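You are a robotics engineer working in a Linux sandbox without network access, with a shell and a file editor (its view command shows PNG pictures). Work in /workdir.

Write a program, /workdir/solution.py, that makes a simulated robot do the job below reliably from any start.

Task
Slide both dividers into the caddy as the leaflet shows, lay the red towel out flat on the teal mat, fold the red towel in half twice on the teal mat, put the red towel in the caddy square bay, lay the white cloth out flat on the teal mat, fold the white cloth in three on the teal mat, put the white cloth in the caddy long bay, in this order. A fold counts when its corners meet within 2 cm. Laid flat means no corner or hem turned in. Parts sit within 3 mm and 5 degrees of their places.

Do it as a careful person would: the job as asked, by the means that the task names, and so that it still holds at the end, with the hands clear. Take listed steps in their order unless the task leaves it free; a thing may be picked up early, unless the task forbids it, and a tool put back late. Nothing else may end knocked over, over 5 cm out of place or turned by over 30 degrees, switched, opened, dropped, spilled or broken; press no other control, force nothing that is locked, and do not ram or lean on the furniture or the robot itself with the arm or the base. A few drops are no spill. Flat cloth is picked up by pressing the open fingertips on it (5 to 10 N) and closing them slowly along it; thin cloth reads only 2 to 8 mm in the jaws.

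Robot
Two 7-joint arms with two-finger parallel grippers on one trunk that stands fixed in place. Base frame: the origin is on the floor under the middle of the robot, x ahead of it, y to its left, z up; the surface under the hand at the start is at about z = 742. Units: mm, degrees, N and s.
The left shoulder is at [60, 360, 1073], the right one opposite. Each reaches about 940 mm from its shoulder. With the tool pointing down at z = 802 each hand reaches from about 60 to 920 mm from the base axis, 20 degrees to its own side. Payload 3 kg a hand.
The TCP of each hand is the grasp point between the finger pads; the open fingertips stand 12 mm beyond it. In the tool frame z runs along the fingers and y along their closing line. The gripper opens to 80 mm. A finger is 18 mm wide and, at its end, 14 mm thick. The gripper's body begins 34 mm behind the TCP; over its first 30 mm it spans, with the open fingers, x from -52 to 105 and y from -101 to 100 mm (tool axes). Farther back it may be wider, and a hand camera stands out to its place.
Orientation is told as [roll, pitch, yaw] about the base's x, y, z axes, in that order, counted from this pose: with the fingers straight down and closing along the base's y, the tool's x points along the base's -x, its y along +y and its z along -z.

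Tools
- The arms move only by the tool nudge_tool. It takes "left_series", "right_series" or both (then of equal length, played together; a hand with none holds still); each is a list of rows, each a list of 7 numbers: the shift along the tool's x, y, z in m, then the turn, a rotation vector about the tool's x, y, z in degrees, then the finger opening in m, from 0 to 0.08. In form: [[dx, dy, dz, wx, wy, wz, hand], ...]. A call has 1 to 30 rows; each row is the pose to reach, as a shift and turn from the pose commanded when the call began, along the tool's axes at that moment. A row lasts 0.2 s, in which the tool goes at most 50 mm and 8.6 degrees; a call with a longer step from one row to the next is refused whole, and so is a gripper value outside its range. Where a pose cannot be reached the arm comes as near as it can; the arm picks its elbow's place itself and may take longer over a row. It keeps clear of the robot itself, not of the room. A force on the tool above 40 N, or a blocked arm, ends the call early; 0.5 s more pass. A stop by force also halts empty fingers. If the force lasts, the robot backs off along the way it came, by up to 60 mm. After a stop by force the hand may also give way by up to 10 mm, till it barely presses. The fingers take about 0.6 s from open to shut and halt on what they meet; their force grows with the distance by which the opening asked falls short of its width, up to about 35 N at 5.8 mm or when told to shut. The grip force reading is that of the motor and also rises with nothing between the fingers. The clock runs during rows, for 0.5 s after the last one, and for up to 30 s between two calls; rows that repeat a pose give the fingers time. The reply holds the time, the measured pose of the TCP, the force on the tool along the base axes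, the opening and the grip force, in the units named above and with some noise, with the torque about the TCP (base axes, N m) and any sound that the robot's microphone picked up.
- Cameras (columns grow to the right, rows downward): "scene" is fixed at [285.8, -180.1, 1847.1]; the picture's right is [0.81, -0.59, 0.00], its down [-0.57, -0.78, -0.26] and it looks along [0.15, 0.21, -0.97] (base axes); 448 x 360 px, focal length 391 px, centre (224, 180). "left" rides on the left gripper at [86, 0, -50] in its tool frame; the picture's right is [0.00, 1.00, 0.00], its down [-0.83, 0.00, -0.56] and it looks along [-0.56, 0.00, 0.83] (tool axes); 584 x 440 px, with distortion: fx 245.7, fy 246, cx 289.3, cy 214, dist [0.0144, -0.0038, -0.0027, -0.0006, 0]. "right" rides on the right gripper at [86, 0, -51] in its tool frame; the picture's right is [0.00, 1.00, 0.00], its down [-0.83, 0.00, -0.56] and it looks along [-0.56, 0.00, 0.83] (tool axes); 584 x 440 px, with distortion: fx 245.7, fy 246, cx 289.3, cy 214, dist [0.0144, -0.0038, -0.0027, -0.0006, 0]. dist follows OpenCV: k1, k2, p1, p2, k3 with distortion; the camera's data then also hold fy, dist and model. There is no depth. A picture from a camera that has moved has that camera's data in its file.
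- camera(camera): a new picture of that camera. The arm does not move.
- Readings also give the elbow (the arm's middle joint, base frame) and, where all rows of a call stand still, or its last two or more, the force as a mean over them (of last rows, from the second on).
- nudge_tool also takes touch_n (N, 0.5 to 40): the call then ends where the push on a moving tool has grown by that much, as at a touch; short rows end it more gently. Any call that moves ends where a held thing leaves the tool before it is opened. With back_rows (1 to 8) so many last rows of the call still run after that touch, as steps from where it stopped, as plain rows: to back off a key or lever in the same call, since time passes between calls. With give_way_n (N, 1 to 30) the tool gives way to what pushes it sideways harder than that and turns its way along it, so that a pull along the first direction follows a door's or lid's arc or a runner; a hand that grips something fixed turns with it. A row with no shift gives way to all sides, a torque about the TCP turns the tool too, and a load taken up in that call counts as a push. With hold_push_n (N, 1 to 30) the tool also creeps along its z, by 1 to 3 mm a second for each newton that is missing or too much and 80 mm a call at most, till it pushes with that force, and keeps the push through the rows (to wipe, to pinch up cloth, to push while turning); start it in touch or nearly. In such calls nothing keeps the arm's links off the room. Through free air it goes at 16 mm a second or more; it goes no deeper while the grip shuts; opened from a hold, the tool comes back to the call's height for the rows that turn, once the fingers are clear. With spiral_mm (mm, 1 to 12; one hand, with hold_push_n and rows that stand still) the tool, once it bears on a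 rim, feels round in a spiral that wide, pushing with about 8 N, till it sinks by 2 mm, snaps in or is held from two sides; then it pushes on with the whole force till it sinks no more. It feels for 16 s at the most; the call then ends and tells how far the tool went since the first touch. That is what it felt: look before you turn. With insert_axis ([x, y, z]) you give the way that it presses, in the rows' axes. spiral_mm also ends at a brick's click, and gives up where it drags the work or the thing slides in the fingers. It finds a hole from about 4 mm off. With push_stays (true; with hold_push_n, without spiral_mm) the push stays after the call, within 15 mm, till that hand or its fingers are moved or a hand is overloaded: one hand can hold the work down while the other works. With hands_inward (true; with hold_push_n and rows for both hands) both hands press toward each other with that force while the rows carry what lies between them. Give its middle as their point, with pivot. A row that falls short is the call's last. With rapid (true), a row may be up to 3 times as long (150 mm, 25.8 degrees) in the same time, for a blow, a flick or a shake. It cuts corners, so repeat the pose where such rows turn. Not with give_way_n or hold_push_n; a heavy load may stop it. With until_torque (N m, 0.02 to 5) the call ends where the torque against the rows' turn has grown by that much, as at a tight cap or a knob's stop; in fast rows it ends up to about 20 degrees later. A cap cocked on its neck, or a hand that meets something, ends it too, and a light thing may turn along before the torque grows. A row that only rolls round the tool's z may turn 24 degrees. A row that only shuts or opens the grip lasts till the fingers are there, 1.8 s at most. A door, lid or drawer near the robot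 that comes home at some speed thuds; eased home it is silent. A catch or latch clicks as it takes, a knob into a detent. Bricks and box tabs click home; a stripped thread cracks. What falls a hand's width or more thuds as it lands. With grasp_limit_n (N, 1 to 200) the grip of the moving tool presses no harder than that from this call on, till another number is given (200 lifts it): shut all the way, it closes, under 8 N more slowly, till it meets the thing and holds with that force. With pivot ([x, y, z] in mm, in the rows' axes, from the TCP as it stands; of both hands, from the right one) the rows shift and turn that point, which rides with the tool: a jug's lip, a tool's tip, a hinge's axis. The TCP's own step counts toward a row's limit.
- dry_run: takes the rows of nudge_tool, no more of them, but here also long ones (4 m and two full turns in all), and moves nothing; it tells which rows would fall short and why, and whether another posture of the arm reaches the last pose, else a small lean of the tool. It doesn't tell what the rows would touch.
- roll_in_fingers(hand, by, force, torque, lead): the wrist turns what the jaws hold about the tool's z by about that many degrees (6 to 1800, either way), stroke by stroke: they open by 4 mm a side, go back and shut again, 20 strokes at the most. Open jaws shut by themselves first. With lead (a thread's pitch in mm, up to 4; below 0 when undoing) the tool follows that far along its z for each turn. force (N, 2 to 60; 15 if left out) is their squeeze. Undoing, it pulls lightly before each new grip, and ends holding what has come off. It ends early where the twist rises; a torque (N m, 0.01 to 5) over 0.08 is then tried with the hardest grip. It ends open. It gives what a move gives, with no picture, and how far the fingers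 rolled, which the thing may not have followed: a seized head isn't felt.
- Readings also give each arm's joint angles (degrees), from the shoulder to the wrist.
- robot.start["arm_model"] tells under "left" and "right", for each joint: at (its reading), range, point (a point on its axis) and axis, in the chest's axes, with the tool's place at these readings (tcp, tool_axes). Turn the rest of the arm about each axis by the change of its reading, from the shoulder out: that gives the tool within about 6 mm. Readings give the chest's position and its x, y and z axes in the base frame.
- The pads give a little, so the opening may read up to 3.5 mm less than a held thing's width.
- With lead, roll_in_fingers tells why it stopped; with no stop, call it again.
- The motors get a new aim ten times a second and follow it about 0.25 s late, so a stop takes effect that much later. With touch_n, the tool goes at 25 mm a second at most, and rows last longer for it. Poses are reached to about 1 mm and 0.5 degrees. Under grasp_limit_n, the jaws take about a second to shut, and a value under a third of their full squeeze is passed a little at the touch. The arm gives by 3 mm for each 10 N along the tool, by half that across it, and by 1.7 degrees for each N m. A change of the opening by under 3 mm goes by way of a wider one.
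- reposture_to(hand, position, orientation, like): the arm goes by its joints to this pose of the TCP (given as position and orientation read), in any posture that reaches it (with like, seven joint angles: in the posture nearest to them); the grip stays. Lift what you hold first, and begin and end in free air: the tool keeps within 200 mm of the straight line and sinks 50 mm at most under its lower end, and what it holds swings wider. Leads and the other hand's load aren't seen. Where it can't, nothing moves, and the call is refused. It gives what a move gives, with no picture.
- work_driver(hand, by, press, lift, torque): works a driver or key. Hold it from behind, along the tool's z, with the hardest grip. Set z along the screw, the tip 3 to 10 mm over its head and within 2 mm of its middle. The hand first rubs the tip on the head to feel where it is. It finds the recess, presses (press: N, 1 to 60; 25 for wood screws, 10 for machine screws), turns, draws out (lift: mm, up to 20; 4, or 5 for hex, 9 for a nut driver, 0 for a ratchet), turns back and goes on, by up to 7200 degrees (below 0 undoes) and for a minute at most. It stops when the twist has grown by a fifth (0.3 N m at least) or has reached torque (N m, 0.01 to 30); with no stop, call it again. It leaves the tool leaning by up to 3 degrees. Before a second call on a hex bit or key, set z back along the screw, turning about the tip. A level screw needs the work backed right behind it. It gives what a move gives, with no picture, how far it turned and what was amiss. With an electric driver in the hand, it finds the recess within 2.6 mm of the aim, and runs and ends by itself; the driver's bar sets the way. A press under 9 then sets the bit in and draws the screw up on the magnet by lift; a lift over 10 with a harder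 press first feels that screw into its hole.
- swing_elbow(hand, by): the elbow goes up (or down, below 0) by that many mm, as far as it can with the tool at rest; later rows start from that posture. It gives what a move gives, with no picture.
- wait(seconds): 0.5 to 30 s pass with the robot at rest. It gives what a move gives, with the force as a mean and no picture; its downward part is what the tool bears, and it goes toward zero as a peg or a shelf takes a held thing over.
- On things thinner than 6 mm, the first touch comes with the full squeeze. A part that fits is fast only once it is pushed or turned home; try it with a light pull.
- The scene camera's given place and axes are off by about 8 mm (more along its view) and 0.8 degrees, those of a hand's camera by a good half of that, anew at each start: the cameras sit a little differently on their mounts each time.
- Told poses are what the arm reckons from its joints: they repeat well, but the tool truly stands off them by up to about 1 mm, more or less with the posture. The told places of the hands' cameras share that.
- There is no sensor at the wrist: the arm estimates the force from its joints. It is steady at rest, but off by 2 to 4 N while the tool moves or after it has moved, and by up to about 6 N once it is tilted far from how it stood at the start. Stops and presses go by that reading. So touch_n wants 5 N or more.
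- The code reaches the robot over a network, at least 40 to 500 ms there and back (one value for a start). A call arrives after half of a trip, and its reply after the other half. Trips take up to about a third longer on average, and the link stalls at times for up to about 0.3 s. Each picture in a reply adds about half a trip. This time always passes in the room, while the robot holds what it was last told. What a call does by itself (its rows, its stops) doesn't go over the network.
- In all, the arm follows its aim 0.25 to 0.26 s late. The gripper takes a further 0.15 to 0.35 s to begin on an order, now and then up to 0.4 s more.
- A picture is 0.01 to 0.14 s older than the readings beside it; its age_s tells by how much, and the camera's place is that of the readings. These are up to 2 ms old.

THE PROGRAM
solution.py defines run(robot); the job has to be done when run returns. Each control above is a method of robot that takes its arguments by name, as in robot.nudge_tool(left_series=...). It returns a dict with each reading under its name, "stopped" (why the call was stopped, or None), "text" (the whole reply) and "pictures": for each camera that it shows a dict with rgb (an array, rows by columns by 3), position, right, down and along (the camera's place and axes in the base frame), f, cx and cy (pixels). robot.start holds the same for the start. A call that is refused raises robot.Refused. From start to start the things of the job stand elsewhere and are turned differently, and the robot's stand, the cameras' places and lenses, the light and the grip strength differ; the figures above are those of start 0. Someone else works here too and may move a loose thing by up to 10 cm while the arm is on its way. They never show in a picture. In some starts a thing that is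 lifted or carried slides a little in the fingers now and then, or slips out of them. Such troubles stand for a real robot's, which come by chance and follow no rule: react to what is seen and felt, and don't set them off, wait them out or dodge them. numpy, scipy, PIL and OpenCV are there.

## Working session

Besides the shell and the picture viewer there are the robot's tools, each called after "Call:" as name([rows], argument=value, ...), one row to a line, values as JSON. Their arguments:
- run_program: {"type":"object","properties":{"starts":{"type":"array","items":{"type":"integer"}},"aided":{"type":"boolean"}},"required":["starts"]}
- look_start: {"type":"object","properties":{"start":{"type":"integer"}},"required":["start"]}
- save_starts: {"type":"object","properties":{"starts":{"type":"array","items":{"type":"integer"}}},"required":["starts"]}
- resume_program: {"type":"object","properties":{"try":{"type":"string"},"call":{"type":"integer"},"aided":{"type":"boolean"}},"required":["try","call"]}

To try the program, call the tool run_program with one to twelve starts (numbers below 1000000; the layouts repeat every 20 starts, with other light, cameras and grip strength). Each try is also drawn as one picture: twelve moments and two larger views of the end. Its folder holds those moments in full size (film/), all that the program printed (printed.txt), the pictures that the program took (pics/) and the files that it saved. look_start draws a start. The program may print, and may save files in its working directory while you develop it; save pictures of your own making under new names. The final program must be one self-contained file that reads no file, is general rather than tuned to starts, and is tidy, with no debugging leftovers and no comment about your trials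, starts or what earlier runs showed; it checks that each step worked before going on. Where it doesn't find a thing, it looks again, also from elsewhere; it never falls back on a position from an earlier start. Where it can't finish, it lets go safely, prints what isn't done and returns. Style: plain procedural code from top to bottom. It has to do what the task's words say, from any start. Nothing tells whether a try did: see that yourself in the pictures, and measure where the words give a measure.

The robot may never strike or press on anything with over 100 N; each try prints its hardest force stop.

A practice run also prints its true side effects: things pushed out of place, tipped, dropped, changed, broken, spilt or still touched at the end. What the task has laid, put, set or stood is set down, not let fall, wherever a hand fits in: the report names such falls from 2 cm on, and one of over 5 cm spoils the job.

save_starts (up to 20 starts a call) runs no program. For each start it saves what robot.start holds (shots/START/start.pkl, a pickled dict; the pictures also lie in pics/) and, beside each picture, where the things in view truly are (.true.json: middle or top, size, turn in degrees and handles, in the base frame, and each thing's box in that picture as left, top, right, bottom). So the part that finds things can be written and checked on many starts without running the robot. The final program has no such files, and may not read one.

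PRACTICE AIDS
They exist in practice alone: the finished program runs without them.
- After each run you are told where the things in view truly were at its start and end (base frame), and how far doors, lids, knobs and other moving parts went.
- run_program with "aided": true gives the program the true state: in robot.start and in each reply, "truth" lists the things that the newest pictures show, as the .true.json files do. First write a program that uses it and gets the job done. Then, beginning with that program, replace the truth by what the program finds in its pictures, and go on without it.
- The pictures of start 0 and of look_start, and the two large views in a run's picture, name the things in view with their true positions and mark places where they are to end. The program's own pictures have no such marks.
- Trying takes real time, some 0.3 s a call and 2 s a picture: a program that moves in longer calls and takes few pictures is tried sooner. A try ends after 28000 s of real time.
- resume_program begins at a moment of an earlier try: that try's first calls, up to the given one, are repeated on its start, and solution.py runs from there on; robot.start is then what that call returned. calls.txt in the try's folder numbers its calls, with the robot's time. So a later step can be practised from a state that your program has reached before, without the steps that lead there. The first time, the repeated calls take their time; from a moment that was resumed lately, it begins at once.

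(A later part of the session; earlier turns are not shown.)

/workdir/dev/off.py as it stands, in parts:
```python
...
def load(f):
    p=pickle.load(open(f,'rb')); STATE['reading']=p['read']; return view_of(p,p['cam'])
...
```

```bash
cd /workdir; cat dev/dbg.py; sed -n 328,338p dev/p60_cloth.py; for s in 1 3 4; do echo == $s; grep -n -B12 -A6 -m1 "outside" runs/044_start$s/log.txt | cut -c1-260; done
```

```text
# ---- debugging helpers (not part of the final program)
import pickle, time, json
_T0 = time.time()
_STARTS = [[440.7, 390.9, 1061.3, 482.9, -54.1, 1009.8], [567.7, 380.4, 1040.0, 558.8, -120.7, 1001.8], [484.6, 297.8, 989.7, 409.2, -33.4, 1062.1], [543.4, 417.4, 992.3, 481.3, -61.7, 1011.0], [444.5, 288.9, 980.6, 482.6, -48.0, 1041.8], [448.1, 360.9, 1049.0, 538.0, -112.3, 989.2], [492.8, 434.7, 1067.6, 621.3, -107.8, 1082.1], [507.5, 372.0, 1026.2, 482.2, -53.0, 1015.3], [522.2, 314.7, 1016.4, 407.7, -43.5, 1079.7], [492.3, 339.7, 1021.4, 600.6, -125.3, 1082.4], [548.1, 420.9, 1014.2, 406.9, -55.6, 1047.4], [482.6, 345.3, 1042.8, 408.4, -41.6, 1068.1], [538.2, 365.0, 1080.3, 478.6, -78.6, 1016.0], [399.6, 351.4, 1047.3, 577.4, -138.1, 985.7], [511.2, 396.5, 981.2, 581.6, -145.9, 1032.3], [469.8, 300.3, 1062.8, 667.0, -125.9, 1005.1], [430.6, 339.7, 1015.6, 409.0, -33.8, 1086.0], [574.8, 385.6, 1053.0, 409.4, -35.6, 1048.1], [544.4, 383.7, 1066.9, 615.1, -102.4, 1083.8], [452.5, 311.0, 1042.3, 614.8, -114.5, 1047.4]]
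def variant(robot):
    p = np.array(robot.start["left_position"] + robot.start["right_position"])
    return int(np.argmin([np.linalg.norm(p - q) for q in _STARTS]))
def log(*a):
    with open("log.txt", "a") as f:
        print("[%.0f|%.0f]" % (STATE["reading"]["time"], time.time() - _T0), *[np.round(x, 1).tolist() if isinstance(x, (np.ndarray, float, np.floating)) else x for x in a], file=f)
def show(tag="", hands=HANDS):
    r = STATE["reading"]
    log(tag, *[f"{h[0]}: {r[h+'_position']} {r[h+'_orientation']} F{r[h+'_wrist_force']} w{r[h+'_grip_width']} g{r[h+'_grasp_force']}" for h in hands], r["stopped"] or "")
def tfind(name, r=None):
    for t in (r or STATE["reading"]).get("truth") or []:
        if t["name"] == name: return t
def tshow(name, tag=""):
    t = tfind(name)
    if t and "own_corners" in t: log(tag, name, [[int(v) for v in c] for c in t["own_corners"]], "open", 100*t["lies_open"], "top", t["top_z"])
    elif t: log(tag, name, t.get("centre"), t.get("yaw"), t.get("tilt"))
    return t
def shot(cam, name):
    r = STATE["robot"].camera(camera=cam)
    q = dict(r["pictures"][cam]); q["truth"] = r.get("truth"); q["cam"] = cam
    q["read"] = {k: v for k, v in STATE["reading"].items() if k not in ("pictures", "truth", "arm_model")}
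    pickle.dump(q, open(name + ".pkl", "wb"))
    if r.get("truth"): STATE["reading"]["truth"] = r["truth"]
    return q
def dbegin(robot):
    STATE.update(robot=robot, reading=robot.start, grip={h: (0.0 if robot.start[h + "_grasp_force"] > 10 else robot.start[h + "_grip_width"]) for h in HANDS})
    STATE.update(balance={h: np.ones(3, np.float32) for h in HANDS}, mount={h: np.zeros(6) for h in HANDS}, mat={"z": SURFACE})
_N = [0]
def look(hand):
    _N[0] += 1
    r = STATE["robot"].camera(camera=hand)
    q = dict(r["pictures"][hand]); q["truth"] = r.get("truth"); q["cam"] = hand
    q["read"] = {k: v for k, v in STATE["reading"].items() if k not in ("pictures", "truth", "arm_model")}
    q["state"] = {k: v for k, v in STATE.items() if k not in ("robot", "reading")}
    import sys
    q["caller"] = [sys._getframe(k).f_code.co_name for k in (1, 2)]
    pickle.dump(q, open("v%03d.pkl" % _N[0], "wb"))
    if r.get("truth"): STATE["reading"]["truth"] = r["truth"]
    log("look", _N[0], hand, *q["caller"])
    return view_of(q, hand)
def watch_arm():
    j = np.radians(STATE["reading"]["left_joint angles"]); m = 316 * np.sin(-j[1]) * np.sin(j[0])
    if m > 105: log("WALL", int(m), position("left").astype(int).tolist(), np.degrees(j).astype(int).tolist())
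def dcloth(colour, b, tag=""):
    log("CLOTH", _N[0], tag, b["middle"], b["angle"], "LxW", b["length"], b["width"], "gap", b["gap"], "area%", 100 * b["area"] / CLOTH_SIDE ** 2)
    tshow(CLOTH_NAME[colour])
def quick(robot):
    """Stand-in for the survey: one calibration of the left camera."""
    STATE["mat"] = {"middle": np.array([525.0, 40.0]), "angle": 0.0, "length": 340.0, "width": 320.0, "z": 742.0}
    STATE["caddy"] = {"middle": np.array([510.0, -295.0]), "angle": 0.0}
    park("right"); calibrate("left")
def quickstate():
    STATE["mat"] = {"middle": np.array([525.0, 40.0]), "angle": 0.0, "length": 340.0, "width": 320.0, "z": 742.0}
    STATE["caddy"] = {"middle": np.array([510.0, -295.0]), "angle": 0.0}
def quick_dividers():
    """Open loop, for cloth experiments only."""
    park("right")
    for kind, y in (("long", 472.5), ("short", 417.0)):
        plate = standing_plate(kind, (510.0, y), 0.0, 794.0); goal = seated_plate(kind)
        held = take_standing("left", plate, goal)
        hover, pose = hand_for(held, goal, 70)
        go({"left": [(at(position("left"), hover[2]),), (hover, pose)]}, step=40.0)
        settle("left", *hand_for(held, goal, 42))
        move({"left": hand_for(held, goal, -2)}, step=5.0, touch_n=9); show("put " + kind, ["left"])
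        set_grip({"left": 20.0}); go({"left": (position("left") + 90 * UP,)})
def quick_red_away():
    grip = {"start": np.array([449.0, 309.0]), "end": np.array([449.0, 309.0]), "wide": 70.0, "pose": turned(-45)}
    pinch({"left": grip})
    move({"left": [(np.array([449.0, 309.0, 1000.0]),), (np.array([450.0, -225.0, 1000.0]), turned(-45)), (np.array([450.0, -225.0, 830.0]),)]})
    set_grip({"left": 60.0}); move({"left": (np.array([450.0, -225.0, 980.0]),)})
CAP = [1e9, 4000]
_watch = watch_arm
def watch_arm():
    _watch()
    if STATE["reading"]["time"] > CAP[0] or time.time() - _T0 > CAP[1]: raise TimeoutError("cap")
        bulge = (between - first["tip"]) @ inward
        doubt = (first["flaw"] + second["flaw"] + abs(length - CLOTH_SIDE + 10) / 30 + max(-bulge.min() - 4, 0) / 10
                 + max(bulge.max() - 12, 0) / 20 + abs(turn) / 60 - inward @ trailed)
        if doubt > 16:
            continue
        ends = dict(zip(HANDS, sorted((first, second), key=lambda corner: -corner["tip"] @ across(towards(turn)))))
        grips, by_edge = grips_for(border, ends, inward, turn, not folded and inward @ towards(turn) < 0)
        if grips:
            doubt += sum(max(np.linalg.norm(grips[hand]["end"] - ends[hand]["tip"]) - 42, 0) for hand in HANDS) / 15
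            doubt += 2.5 * (cloth["area"] > 0.7 * CLOTH_SIDE ** 2 and inward @ towards(mat_heading()) > 0)
            hems.append({"grips": grips, "by edge": by_edge, "ends": ends, "turn": turn, "inward": inward, "doubt": doubt})
== 1
== 3
103-[241|545] look 32 left look_down see_cloth
104-[241|545] CLOTH 32  [456.1, 70.9] 80.4 LxW 274.3 188.0 gap 25.0 area% 63.8
105-[241|545]  red towel [[417, 210, 741], [433, -37, 743], [502, -75, 748], [569, 173, 743]] open 67.0 top 765.0
106-[241|545] sides [254.3, 144.0, 186.2, 250.4] 43157.8
107-[241|545] LAY [530.4, 166.3] [470.6, -51.1] -15.3 1.2 True
108-[244|549] swung left [-2, 14, 24, 128, -8, 41, -77] 
109-[247|552] swung right [55, 13, -21, 129, 10, 39, -47] 
110-[257|581] pinched l: [533.6, 164.7, 755.8] [-1.6, 0.0, -105.4] F[5.8, -2.8, 7.9] w2.5 g18.9 r: [473.8, -50.6, 755.7] [2.0, -0.3, 74.3] F[7.4, -2.0, 8.7] w2.5 g11.0 
111-[259|588] raised 2.5 2.7
112-[268|622] STOP stopped in row 4 (right hand): the force on the tool changed by as much as was asked; the commanded pose now lies on the
113-[268|622] gap 220.9
114-[275|651] WALL 203 [393, 164, 1013] [113, -44, -76, 132, -29, 89, -32]
115:[275|651] STOP stopped in row 1 (left hand): the arm was blocked (upper arm on something outside); the commanded pose is now the measur
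116-[275|651] TROUBLE stopped in row 1 (left hand): the arm was blocked (upper arm on something outside); the commanded pose is now the measured one
117-[275|651]  l: [393.6, 164.0, 1013.5] [-25.0, 8.5, -93.7] F[-2.1, -3.9, 1.8] w2.7 g19.1 r: [391.1, -58.2, 1012.7] [25.3, 6.2, 92.6] F[0.3, -2.3, 0.6] w2.5 g11.7 stopped in row 1 (left hand): the arm was blocked (upper arm on something outside); the commande
118-[284|679] WALL 149 [393, 166, 866] [130, -38, -103, 138, -34, 67, -35]
119-[289|703] WALL 136 [393, 163, 763] [144, -48, -122, 135, -46, 58, -29]
120-[289|703] STOP stopped in row 22 (left hand): the force on the tool changed by as much as was asked; the commanded pose now lies on the
121-[291|710] WALL 137 [390, 161, 769] [143, -47, -121, 135, -46, 58, -29]
== 4
155-[374|769] look 46 left look_down see_cloth
156-[374|769] CLOTH 46  [460.0, 71.5] 80.1 LxW 266.2 195.9 gap 17.6 area% 69.2
157-[374|769]  red towel [[411, 205, 743], [425, -32, 743], [515, -74, 747], [574, 179, 743]] open 74.0 top 759.0
158-[374|769] sides [255.1, 164.0, 188.4, 252.2] 46782.4
159-[374|769] LAY [535.7, 170.2] [484.6, -50.1] -12.8 0.7 True
160-[378|773] swung left [-2, 14, 23, 127, -8, 41, -75] 
161-[381|776] swung right [56, 15, -22, 127, 11, 41, -51] 
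162-[392|806] pinched l: [538.1, 169.1, 756.6] [-2.0, 0.1, -102.6] F[5.5, -2.6, 6.7] w2.8 g8.9 r: [487.8, -50.8, 755.9] [1.8, 0.0, 77.0] F[4.4, -2.1, 8.4] w2.5 g13.0 
163-[394|814] raised 2.8 2.5
164-[404|855] STOP stopped in row 4 (left hand): the force on the tool changed by as much as was asked; the commanded pose now lies on the 
165-[404|855] gap 223.3
166-[413|886] WALL 182 [391, 170, 1012] [109, -37, -74, 133, -25, 86, -36]
167:[413|886] STOP stopped in row 1 (left hand): the arm was blocked (upper arm on something outside); the commanded pose is now the measur
168-[413|886] TROUBLE stopped in row 1 (left hand): the arm was blocked (upper arm on something outside); the commanded pose is now the measured one
169-[413|886]  l: [391.7, 170.8, 1012.8] [-24.8, 8.9, -93.1] F[1.4, -0.1, -1.6] w2.8 g8.8 r: [391.8, -54.9, 1012.8] [25.1, 6.6, 93.2] F[-0.4, 0.6, -1.3] w2.5 g12.6 stopped in row 1 (left hand): the arm was blocked (upper arm on something outside); the commande
170-[420|912] WALL 148 [391, 170, 867] [129, -37, -102, 139, -34, 67, -35]
171-[425|935] WALL 138 [391, 171, 765] [143, -47, -121, 136, -46, 58, -29]
172-[425|935] STOP stopped in row 22 (left hand): the force on the tool changed by as much as was asked; the commanded pose now lies on the
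173-[427|945] WALL 138 [390, 169, 770] [142, -46, -121, 136, -46, 58, -29]
```

```bash
cd /workdir; for s in 0 1 2 3 4 5 6 8 9 10 13 16; do echo == $s; grep -E "WALL|elbow!|LAY|TROUBLE|VAR|FAILED|DONE" runs/044_start$s/log.txt | cut -c1-150 | head -24; done
```

```text
== 0
[62|83] DONE survey
[125|188] DONE long
[186|293] DONE short
[186|293] VAR red
[193|304] LAY [416.3, 362.7] [422.7, 258.6] 2.8 7.9 False
[225|417] WALL 129 [471, 365, 883] [-88, 24, 84, 145, -31, 48, -65]
[226|424] elbow! left 132.8 132.9 [-88, 24, 84, 145, -31, 48, -65]
[228|436] WALL 129 [471, 276, 953] [-92, 24, 104, 141, -26, 58, -56]
[230|445] elbow! left 126.1 78.0 [-102, 15, 114, 142, -16, 55, -64]
[235|478] elbow! left 50.8 50.4 [-52, 10, 76, 124, -13, 55, -58]
[238|495] elbow! left 103.8 88.1 [-29, 25, 54, 105, -24, 62, -55]
[276|624] LAY [533.5, 172.6] [453.2, -34.0] -20.9 1.1 True
[472|1236] DONE red
[472|1236] VAR white
[519|1347] LAY [522.8, 357.9] [526.8, 213.7] 2.5 1.4 True
[752|2046] DONE white
== 1
[61|84] DONE survey
[123|184] DONE long
[184|284] DONE short
[184|284] VAR red
[191|294] LAY [415.7, 364.0] [422.1, 260.2] 2.8 8.9 False
[224|409] WALL 115 [471, 366, 883] [-88, 21, 84, 146, -27, 45, -68]
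[225|414] elbow! left 118.0 118.0 [-89, 21, 84, 146, -27, 45, -68]
[228|427] WALL 116 [472, 278, 953] [-94, 21, 106, 142, -24, 57, -58]
[229|433] elbow! left 113.6 54.2 [-112, 11, 123, 142, -11, 54, -68]
[235|457] elbow! left 62.7 27.8 [-46, 5, 69, 124, -8, 54, -62]
[238|469] elbow! left 92.7 77.4 [-26, 22, 50, 106, -21, 61, -57]
[277|599] LAY [530.7, 158.1] [464.1, -43.5] -17.8 4.1 True
[317|715] WALL 180 [393, 165, 1013] [110, -37, -75, 132, -23, 85, -37]
[317|715] TROUBLE stopped in row 1 (left hand): the arm was blocked; the commanded pose is now the measured one
[324|745] WALL 148 [393, 164, 866] [129, -37, -103, 138, -33, 66, -36]
[329|767] WALL 138 [393, 165, 765] [143, -47, -122, 135, -45, 57, -31]
[331|775] WALL 138 [391, 164, 769] [143, -46, -121, 136, -45, 57, -31]
[333|781] WALL 155 [393, 165, 887] [125, -37, -98, 138, -31, 68, -36]
[345|797] LAY [392.8, 161.8] [390.8, -60.6] -0.1 4.5 True
[431|1047] LAY [532.8, 94.1] [579.1, -30.5] 20.4 7.4 False
[508|1300] FAILED red it does not lie flat
[512|1303] VAR white
[565|1453] LAY [509.9, 329.0] [551.8, 200.3] 18.7 3.1 True
[739|2118] DONE white
== 2
[55|75] DONE survey
[111|171] DONE long
[163|262] DONE short
[163|262] VAR red
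[169|271] LAY [416.7, 363.6] [422.4, 258.9] 2.4 7.6 False
[196|363] WALL 135 [472, 365, 884] [-88, 25, 84, 145, -33, 49, -64]
[197|368] elbow! left 138.0 138.0 [-88, 25, 84, 145, -33, 48, -64]
[199|380] WALL 133 [471, 277, 953] [-91, 25, 103, 141, -27, 59, -56]
[200|385] elbow! left 130.7 80.0 [-101, 15, 112, 142, -16, 56, -64]
[203|397] elbow! left 49.1 50.1 [-91, 10, 117, 134, -7, 60, -58]
[206|412] elbow! left 49.1 49.2 [-53, 9, 77, 124, -13, 55, -59]
[209|423] elbow! left 103.2 90.7 [-30, 25, 55, 105, -25, 62, -55]
[241|535] LAY [533.4, 165.9] [463.1, -42.5] -18.0 1.9 True
[413|1055] DONE red
[413|1055] VAR white
[458|1175] LAY [536.4, 336.6] [527.4, 191.9] -4.4 2.3 True
[511|1357] WALL 178 [395, 157, 1013] [112, -37, -76, 131, -24, 86, -36]
[511|1357] TROUBLE stopped in row 1 (left hand): the arm was blocked (upper arm on something outside); the commanded pose is now the measured one
[518|1383] WALL 148 [394, 157, 867] [131, -38, -103, 137, -33, 67, -35]
[523|1410] WALL 135 [395, 157, 762] [145, -48, -122, 134, -46, 58, -30]
[529|1433] WALL 136 [390, 155, 768] [144, -47, -121, 135, -45, 58, -30]
[531|1439] WALL 154 [396, 156, 885] [128, -38, -99, 137, -32, 69, -35]
[549|1474] LAY [383.2, 144.3] [379.5, -51.1] -1.4 7.0 True
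[578|1576] elbow! left 100.1 32.7 [-95, 7, 123, 130, -8, 66, -56]
== 3
[52|70] DONE survey
[104|159] DONE long
[153|244] DONE short
[153|244] VAR red
[159|253] LAY [416.8, 367.1] [421.9, 260.2] 2.2 7.8 False
[192|370] WALL 130 [472, 370, 884] [-88, 24, 84, 144, -33, 48, -64]
[192|373] elbow! left 134.0 133.2 [-88, 24, 84, 144, -33, 48, -64]
[194|382] WALL 132 [472, 278, 953] [-92, 24, 104, 142, -27, 58, -56]
[196|387] elbow! left 130.1 80.9 [-101, 15, 113, 142, -17, 55, -64]
[198|400] elbow! left 46.5 46.5 [-91, 9, 117, 134, -6, 60, -59]
[201|412] elbow! left 55.5 57.1 [-54, 11, 78, 124, -15, 55, -58]
[204|425] elbow! left 104.6 89.1 [-30, 24, 55, 105, -25, 62, -55]
[241|545] LAY [530.4, 166.3] [470.6, -51.1] -15.3 1.2 True
[275|651] WALL 203 [393, 164, 1013] [113, -44, -76, 132, -29, 89, -32]
[275|651] TROUBLE stopped in row 1 (left hand): the arm was blocked (upper arm on something outside); the commanded pose is now the measured one
[284|679] WALL 149 [393, 166, 866] [130, -38, -103, 138, -34, 67, -35]
[289|703] WALL 136 [393, 163, 763] [144, -48, -122, 135, -46, 58, -29]
[291|710] WALL 137 [390, 161, 769] [143, -47, -121, 135, -46, 58, -29]
[292|716] WALL 154 [394, 163, 884] [127, -38, -99, 137, -33, 69, -35]
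[303|731] LAY [393.0, 161.6] [399.2, -58.6] 1.5 4.1 True
[351|884] LAY [518.8, 177.5] [506.3, -53.0] -2.8 1.1 False
[441|1174] LAY [587.0, 201.0] [588.9, -21.4] 1.2 2.3 True
[477|1275] WALL 179 [394, 167, 1012] [109, -37, -74, 133, -24, 85, -37]
[477|1275] TROUBLE stopped in row 1 (left hand): the arm was blocked; the commanded pose is now the measured one
== 4
[60|80] DONE survey
[194|300] DONE long
[222|342] TROUBLE aim the divider is not in the fingers
[222|342] TROUBLE the divider is not in the fingers
[282|447] DONE short
[282|447] VAR red
[289|458] LAY [417.8, 363.8] [424.7, 260.0] 3.0 8.2 False
[321|578] WALL 123 [473, 366, 885] [-89, 23, 84, 145, -29, 46, -66]
[322|583] elbow! left 127.1 126.9 [-89, 23, 84, 145, -29, 46, -66]
[325|595] WALL 122 [473, 278, 953] [-94, 22, 106, 142, -26, 57, -57]
[326|600] elbow! left 119.8 66.2 [-107, 13, 118, 143, -14, 54, -65]
[331|625] elbow! left 55.9 55.9 [-56, 10, 79, 124, -14, 55, -57]
[334|638] elbow! left 105.9 92.0 [-31, 25, 56, 105, -25, 62, -54]
[374|769] LAY [535.7, 170.2] [484.6, -50.1] -12.8 0.7 True
[413|886] WALL 182 [391, 170, 1012] [109, -37, -74, 133, -25, 86, -36]
[413|886] TROUBLE stopped in row 1 (left hand): the arm was blocked (upper arm on something outside); the commanded pose is now the measured one
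[420|912] WALL 148 [391, 170, 867] [129, -37, -102, 139, -34, 67, -35]
[425|935] WALL 138 [391, 171, 765] [143, -47, -121, 136, -46, 58, -29]
[427|945] WALL 138 [390, 169, 770] [142, -46, -121, 136, -46, 58, -29]
[429|951] WALL 155 [392, 170, 888] [125, -37, -97, 138, -33, 69, -35]
[440|966] LAY [390.0, 165.5] [397.0, -57.3] 1.5 2.2 True
[495|1132] LAY [515.2, 173.4] [513.8, -52.6] -0.3 1.7 False
[578|1408] LAY [584.2, 203.9] [576.8, -19.0] -0.9 3.1 True
[616|1520] WALL 200 [392, 166, 1013] [111, -43, -75, 132, -27, 87, -33]
== 5
[57|75] DONE survey
[117|172] DONE long
[172|266] DONE short
[172|266] VAR red
[178|278] LAY [414.9, 365.9] [421.0, 258.4] 2.6 8.6 False
[208|372] WALL 141 [470, 367, 884] [-89, 26, 85, 145, -36, 49, -62]
[210|376] elbow! left 145.5 145.4 [-89, 26, 85, 145, -36, 49, -62]
[212|385] WALL 141 [471, 277, 953] [-91, 26, 103, 141, -29, 60, -54]
[213|391] elbow! left 139.8 58.6 [-108, 12, 120, 142, -12, 55, -67]
[219|416] elbow! left 47.3 47.3 [-55, 9, 78, 124, -13, 54, -58]
[223|434] elbow! left 103.5 87.4 [-29, 24, 54, 105, -24, 62, -55]
[260|547] LAY [534.5, 187.4] [501.9, -22.8] -8.6 0.7 True
[441|1077] DONE red
[441|1077] VAR white
[488|1195] LAY [523.5, 354.4] [532.7, 215.3] 2.5 6.0 True
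[545|1383] WALL 180 [393, 160, 1013] [111, -37, -75, 132, -24, 85, -36]
[545|1383] TROUBLE stopped in row 1 (left hand): the arm was blocked (upper arm on something outside); the commanded pose is now the measured one
[552|1412] WALL 148 [392, 160, 867] [130, -37, -103, 138, -33, 66, -35]
[557|1438] WALL 135 [393, 160, 762] [144, -48, -122, 135, -46, 57, -30]
[563|1462] WALL 136 [391, 158, 768] [144, -47, -121, 135, -45, 57, -30]
[565|1469] WALL 154 [394, 161, 885] [127, -37, -99, 137, -32, 68, -35]
[583|1500] LAY [393.2, 170.9] [353.2, -38.2] -10.5 8.0 True
[638|1692] LAY [606.4, 150.3] [519.8, 7.2] -30.0 5.8 False
[667|1786] elbow! left 46.7 46.0 [4, 30, 19, 107, -19, 45, -84]
== 6
[54|76] DONE survey
[67|95] TROUBLE the long divider stands upside down
[102|153] TROUBLE a hand did not get to its place
[198|309] DONE long
[250|401] DONE short
[250|401] VAR red
[256|410] LAY [416.8, 363.6] [422.6, 259.9] 2.6 8.4 False
[269|430] elbow! left 70.3 70.3 [-48, 15, 38, 158, -33, 16, -65]
[283|508] WALL 125 [472, 366, 885] [-89, 23, 84, 145, -29, 47, -67]
[284|512] elbow! left 129.3 129.3 [-88, 23, 84, 145, -29, 47, -66]
[286|524] WALL 125 [472, 278, 954] [-93, 23, 105, 141, -25, 58, -57]
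[288|529] elbow! left 123.0 65.4 [-106, 13, 118, 142, -13, 55, -67]
[293|554] elbow! left 57.8 19.6 [-40, 4, 62, 124, -6, 54, -64]
[295|568] elbow! left 84.8 84.6 [-28, 24, 53, 105, -23, 62, -56]
[332|696] LAY [521.9, 153.6] [415.6, -35.1] -30.1 6.6 True
[369|827] WALL 178 [393, 166, 1008] [112, -37, -77, 132, -24, 87, -37]
[369|827] TROUBLE stopped in row 1 (left hand): the arm was blocked; the commanded pose is now the measured one
[375|858] WALL 149 [392, 165, 862] [131, -39, -104, 137, -34, 68, -35]
[380|884] WALL 138 [392, 165, 761] [144, -48, -122, 134, -46, 59, -31]
[382|892] WALL 140 [382, 166, 769] [143, -48, -120, 135, -45, 60, -31]
[383|896] WALL 158 [384, 166, 889] [126, -38, -97, 138, -32, 71, -36]
[394|911] LAY [372.9, 130.8] [379.9, -20.7] 4.0 13.2 True
[445|1172] WALL 198 [394, 142, 1015] [114, -43, -77, 131, -26, 85, -31]
[445|1172] TROUBLE stopped in row 1 (left hand): the arm was blocked; the commanded pose is now the measured one
== 8
[61|84] DONE survey
[120|187] DONE long
[177|284] DONE short
[177|284] VAR red
[184|294] LAY [416.6, 366.1] [422.4, 258.9] 2.5 8.3 False
[214|401] WALL 123 [471, 368, 883] [-88, 23, 84, 145, -32, 47, -64]
[215|406] elbow! left 127.3 127.5 [-88, 23, 84, 145, -32, 47, -64]
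[217|415] WALL 130 [473, 278, 954] [-92, 24, 104, 141, -26, 58, -57]
[218|421] elbow! left 128.7 77.4 [-102, 15, 113, 142, -15, 55, -65]
[221|434] elbow! left 47.6 48.5 [-92, 10, 117, 134, -7, 60, -58]
[225|449] elbow! left 51.1 51.0 [-54, 10, 78, 124, -14, 55, -58]
[228|463] elbow! left 104.2 67.1 [-23, 21, 46, 106, -19, 60, -59]
[262|582] LAY [528.0, 173.6] [474.2, -40.1] -13.9 -0.1 True
[467|1183] DONE red
[467|1183] VAR white
[511|1300] LAY [497.1, 334.9] [559.7, 198.0] 24.3 1.6 True
[566|1495] WALL 178 [394, 163, 1012] [111, -37, -75, 132, -24, 86, -36]
[566|1495] TROUBLE stopped in row 1 (left hand): the arm was blocked; the commanded pose is now the measured one
[573|1522] WALL 147 [394, 162, 865] [130, -38, -103, 137, -33, 67, -35]
[579|1552] WALL 136 [393, 162, 761] [144, -48, -122, 134, -46, 58, -29]
[580|1558] WALL 137 [383, 162, 768] [143, -47, -121, 136, -45, 58, -29]
[582|1564] WALL 155 [387, 162, 887] [126, -37, -98, 138, -32, 69, -35]
[602|1597] LAY [372.5, 162.2] [358.5, -42.3] -2.9 7.9 True
[641|1773] WALL 181 [393, 162, 1013] [110, -37, -75, 132, -24, 85, -36]
== 9
[57|77] DONE survey
[112|175] DONE long
[281|512] TROUBLE the short divider does not go into its slots
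[312|558] FAILED short cap
[326|579] VAR red
[332|588] LAY [416.8, 363.1] [421.9, 258.9] 3.4 8.1 False
[361|697] WALL 129 [471, 366, 884] [-90, 24, 85, 145, -30, 47, -65]
[362|702] elbow! left 132.9 132.9 [-89, 24, 85, 145, -31, 47, -65]
[365|717] WALL 127 [471, 278, 953] [-93, 23, 104, 141, -26, 58, -56]
[366|723] elbow! left 124.8 74.7 [-103, 14, 114, 142, -15, 55, -64]
[369|736] elbow! left 48.9 48.9 [-92, 10, 118, 134, -7, 60, -59]
[374|757] elbow! left 103.2 87.7 [-30, 24, 54, 105, -24, 62, -55]
[408|905] LAY [513.0, 136.2] [474.6, -6.2] -12.5 3.7 True
[460|1137] WALL 198 [394, 157, 1013] [114, -43, -76, 131, -28, 88, -31]
[460|1137] TROUBLE stopped in row 1 (left hand): the arm was blocked; the commanded pose is now the measured one
[467|1163] WALL 173 [393, 158, 866] [129, -45, -101, 137, -39, 70, -30]
[472|1189] WALL 156 [394, 158, 765] [141, -52, -118, 134, -50, 61, -26]
[474|1198] WALL 156 [394, 157, 769] [141, -52, -118, 134, -50, 61, -26]
[475|1204] WALL 175 [395, 158, 888] [126, -43, -97, 136, -37, 72, -30]
[480|1209] WALL 188 [441, 263, 990] [80, -37, -67, 144, -27, 64, -34]
[487|1219] LAY [404.8, 173.1] [396.7, -48.8] -2.3 7.8 True
[538|1384] LAY [540.2, 188.4] [510.8, -34.3] -7.3 0.8 False
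[595|1553] LAY [582.8, 195.9] [586.4, -26.2] 4.3 4.2 True
[764|2098] DONE red
== 10
[61|83] DONE survey
[120|174] DONE long
[177|264] DONE short
[177|264] VAR red
[184|277] LAY [417.4, 365.2] [423.7, 258.2] 2.7 8.3 False
[212|370] WALL 133 [472, 367, 884] [-89, 25, 85, 145, -34, 47, -63]
[214|375] elbow! left 137.3 137.4 [-89, 25, 85, 145, -34, 47, -63]
[216|385] WALL 135 [473, 278, 953] [-92, 25, 103, 141, -28, 58, -55]
[217|391] elbow! left 133.3 46.0 [-115, 10, 126, 142, -9, 53, -69]
[223|415] elbow! left 48.2 48.3 [-54, 9, 77, 124, -13, 55, -58]
[226|427] elbow! left 102.8 91.0 [-31, 25, 56, 106, -25, 62, -54]
[261|534] LAY [528.3, 176.8] [461.3, -34.4] -17.3 0.2 True
[298|645] WALL 199 [393, 167, 1012] [112, -42, -75, 132, -27, 88, -33]
[298|645] TROUBLE stopped in row 1 (left hand): the arm was blocked (upper arm on something outside); the commanded pose is now the measured one
[305|669] WALL 173 [393, 167, 865] [127, -43, -101, 138, -39, 69, -31]
[310|696] WALL 158 [393, 168, 764] [140, -51, -119, 135, -50, 61, -28]
[312|705] WALL 159 [390, 166, 769] [139, -51, -118, 136, -50, 60, -28]
[314|711] WALL 177 [394, 167, 886] [124, -43, -97, 138, -37, 71, -32]
[319|716] WALL 180 [436, 260, 977] [81, -35, -68, 145, -25, 63, -37]
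[326|726] LAY [392.5, 167.5] [411.5, -55.4] 4.0 7.0 True
[459|1090] FAILED red it does not lie flat
[463|1094] VAR white
[505|1201] LAY [527.2, 335.5] [554.5, 190.8] 10.7 1.4 True
[604|1482] LAY [413.0, 172.8] [421.8, -49.3] 2.6 1.3 False
== 13
[52|74] DONE survey
[102|164] DONE long
[173|295] DONE short
[173|295] VAR red
[178|304] LAY [416.7, 362.6] [422.2, 258.4] 2.4 8.2 False
[212|434] WALL 125 [471, 364, 884] [-89, 23, 84, 145, -31, 47, -65]
[213|438] elbow! left 129.2 129.2 [-89, 23, 84, 145, -31, 47, -65]
[215|448] WALL 125 [472, 278, 953] [-92, 23, 104, 141, -26, 58, -57]
[216|452] elbow! left 123.3 76.0 [-102, 15, 113, 142, -16, 55, -64]
[219|464] elbow! left 47.5 48.5 [-92, 10, 117, 134, -7, 60, -59]
[221|480] elbow! left 50.7 49.6 [-55, 9, 78, 124, -13, 55, -58]
[224|490] elbow! left 104.3 91.1 [-31, 25, 56, 105, -25, 62, -54]
[260|624] LAY [521.2, 158.7] [454.2, -55.2] -17.2 -0.1 True
[293|725] WALL 179 [394, 168, 1012] [109, -37, -74, 133, -24, 85, -37]
[293|725] TROUBLE stopped in row 1 (left hand): the arm was blocked; the commanded pose is now the measured one
[300|750] WALL 146 [393, 169, 866] [129, -36, -103, 139, -33, 65, -36]
[305|774] WALL 136 [394, 168, 764] [143, -46, -122, 135, -45, 57, -30]
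[307|783] WALL 136 [390, 167, 769] [143, -46, -121, 136, -45, 57, -31]
[308|790] WALL 153 [394, 169, 885] [125, -36, -98, 138, -32, 68, -36]
[319|804] LAY [391.5, 163.6] [391.5, -56.9] -0.0 3.8 True
[436|1139] FAILED red it does not lie flat
[440|1143] VAR white
[479|1256] LAY [540.3, 332.9] [556.5, 229.8] 11.2 3.6 False
[491|1273] elbow! left 75.8 75.9 [-29, 25, 27, 138, -30, 21, -54]
== 16
[56|75] DONE survey
[110|166] DONE long
[161|250] DONE short
[161|250] VAR red
[169|259] LAY [416.0, 364.7] [423.0, 258.4] 3.1 7.7 False
[198|365] WALL 129 [471, 367, 884] [-89, 24, 85, 145, -32, 47, -64]
[199|369] elbow! left 132.8 132.7 [-89, 24, 84, 145, -32, 47, -64]
[201|379] WALL 130 [473, 278, 954] [-92, 24, 104, 141, -27, 58, -56]
[202|384] elbow! left 128.0 78.9 [-102, 15, 113, 142, -17, 55, -64]
[205|396] elbow! left 48.3 48.3 [-92, 10, 117, 134, -7, 59, -58]
[208|409] elbow! left 53.0 52.7 [-55, 10, 79, 124, -15, 55, -57]
[210|422] elbow! left 106.5 90.0 [-31, 25, 55, 106, -25, 62, -55]
[242|526] LAY [530.7, 167.1] [468.4, -47.3] -15.9 0.4 True
[279|640] WALL 182 [393, 168, 1012] [110, -38, -75, 132, -25, 86, -35]
[279|640] TROUBLE stopped in row 1 (left hand): the arm was blocked (upper arm on something outside); the commanded pose is now the measured one
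[286|665] WALL 149 [393, 168, 866] [129, -37, -102, 138, -34, 67, -34]
[291|687] WALL 138 [393, 168, 763] [143, -47, -122, 135, -47, 58, -29]
[292|695] WALL 139 [388, 167, 769] [142, -46, -121, 136, -46, 58, -29]
[294|700] WALL 156 [393, 169, 885] [126, -37, -98, 138, -33, 69, -34]
[305|714] LAY [380.4, 163.6] [381.4, -60.6] 0.4 4.8 True
[355|878] LAY [556.9, 202.8] [515.2, -21.9] -10.6 3.0 False
[411|1043] LAY [563.2, 211.8] [586.7, -8.0] 6.0 2.3 True
[592|1619] DONE red
[592|1619] VAR white
```

```bash
cd /workdir; python3 - <<'E'
import pickle,glob
s=pickle.load(open(glob.glob('shots/*/start.pkl')[0],'rb'))
import pprint
pprint.pprint(s['arm_model']['left'],width=200)
print(s['left_joint angles'],s['left_position'],s['left_elbow'])
E
ls runs/044_start3 | head -30; sed -n 1,12p runs/044_start3/calls.txt | cut -c1-300
```

```text
{'at': [-7.67, -4.42, 0.86, 136.36, 0.08, 48.03, -6.94],
 'axis': [[0.0, 0.0, -1.0], [-0.1334, 0.9911, 0.0], [0.0764, 0.0103, -0.997], [-0.1186, 0.9929, 0.0012], [-0.7385, -0.089, 0.6683], [-0.1195, 0.9928, 0.0001], [-0.0005, -0.0001, 1.0]],
 'point': [[60.0, 360.0, 0.0], [60.0, 360.0, 0.0], [35.9, 356.7, 315.1], [117.5, 366.5, 321.4], [455.9, 407.1, 126.1], [455.9, 407.1, 126.1], [543.3, 417.7, 19.2]],
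 'range': [[-164.0, 164.0], [-99.0, 99.0], [-164.0, 164.0], [6.0, 174.0], [-164.0, 164.0], [-33.0, 179.0], [-209.0, 119.0]],
 'slides': [False, False, False, False, False, False, False],
 'tcp': [543.4, 417.7, -80.8],
 'tool_axes': [[-1.0, 0.0014, -0.0005], [0.0014, 1.0, 0.0002], [0.0005, 0.0001, -1.0]]}
[-7.7, -4.4, 0.9, 136.4, 0.1, 48.0, -6.9] [543.4, 417.4, 992.3] [118.1, 366.0, 1394.0]
calls.txt
film
film.png
log.txt
pics
printed.txt
solution.py
t_0675_l1.pkl
t_0675_r1.pkl
t_0689_l2.pkl
t_0689_r2.pkl
v001.pkl
v002.pkl
v003.pkl
v004.pkl
v005.pkl
v006.pkl
v007.pkl
v008.pkl
v009.pkl
v010.pkl
v011.pkl
v012.pkl
v013.pkl
v014.pkl
v015.pkl
v016.pkl
v017.pkl
v018.pkl
v019.pkl
1 2.0 s nudge_tool
2 2.1 s camera
3 4.9 s reposture_to
4 8.3 s nudge_tool
5 10.7 s nudge_tool
6 12.5 s nudge_tool
7 13.9 s nudge_tool
8 17.1 s nudge_tool
9 17.2 s camera
10 22.5 s nudge_tool
11 22.6 s camera
12 26.1 s nudge_tool
```

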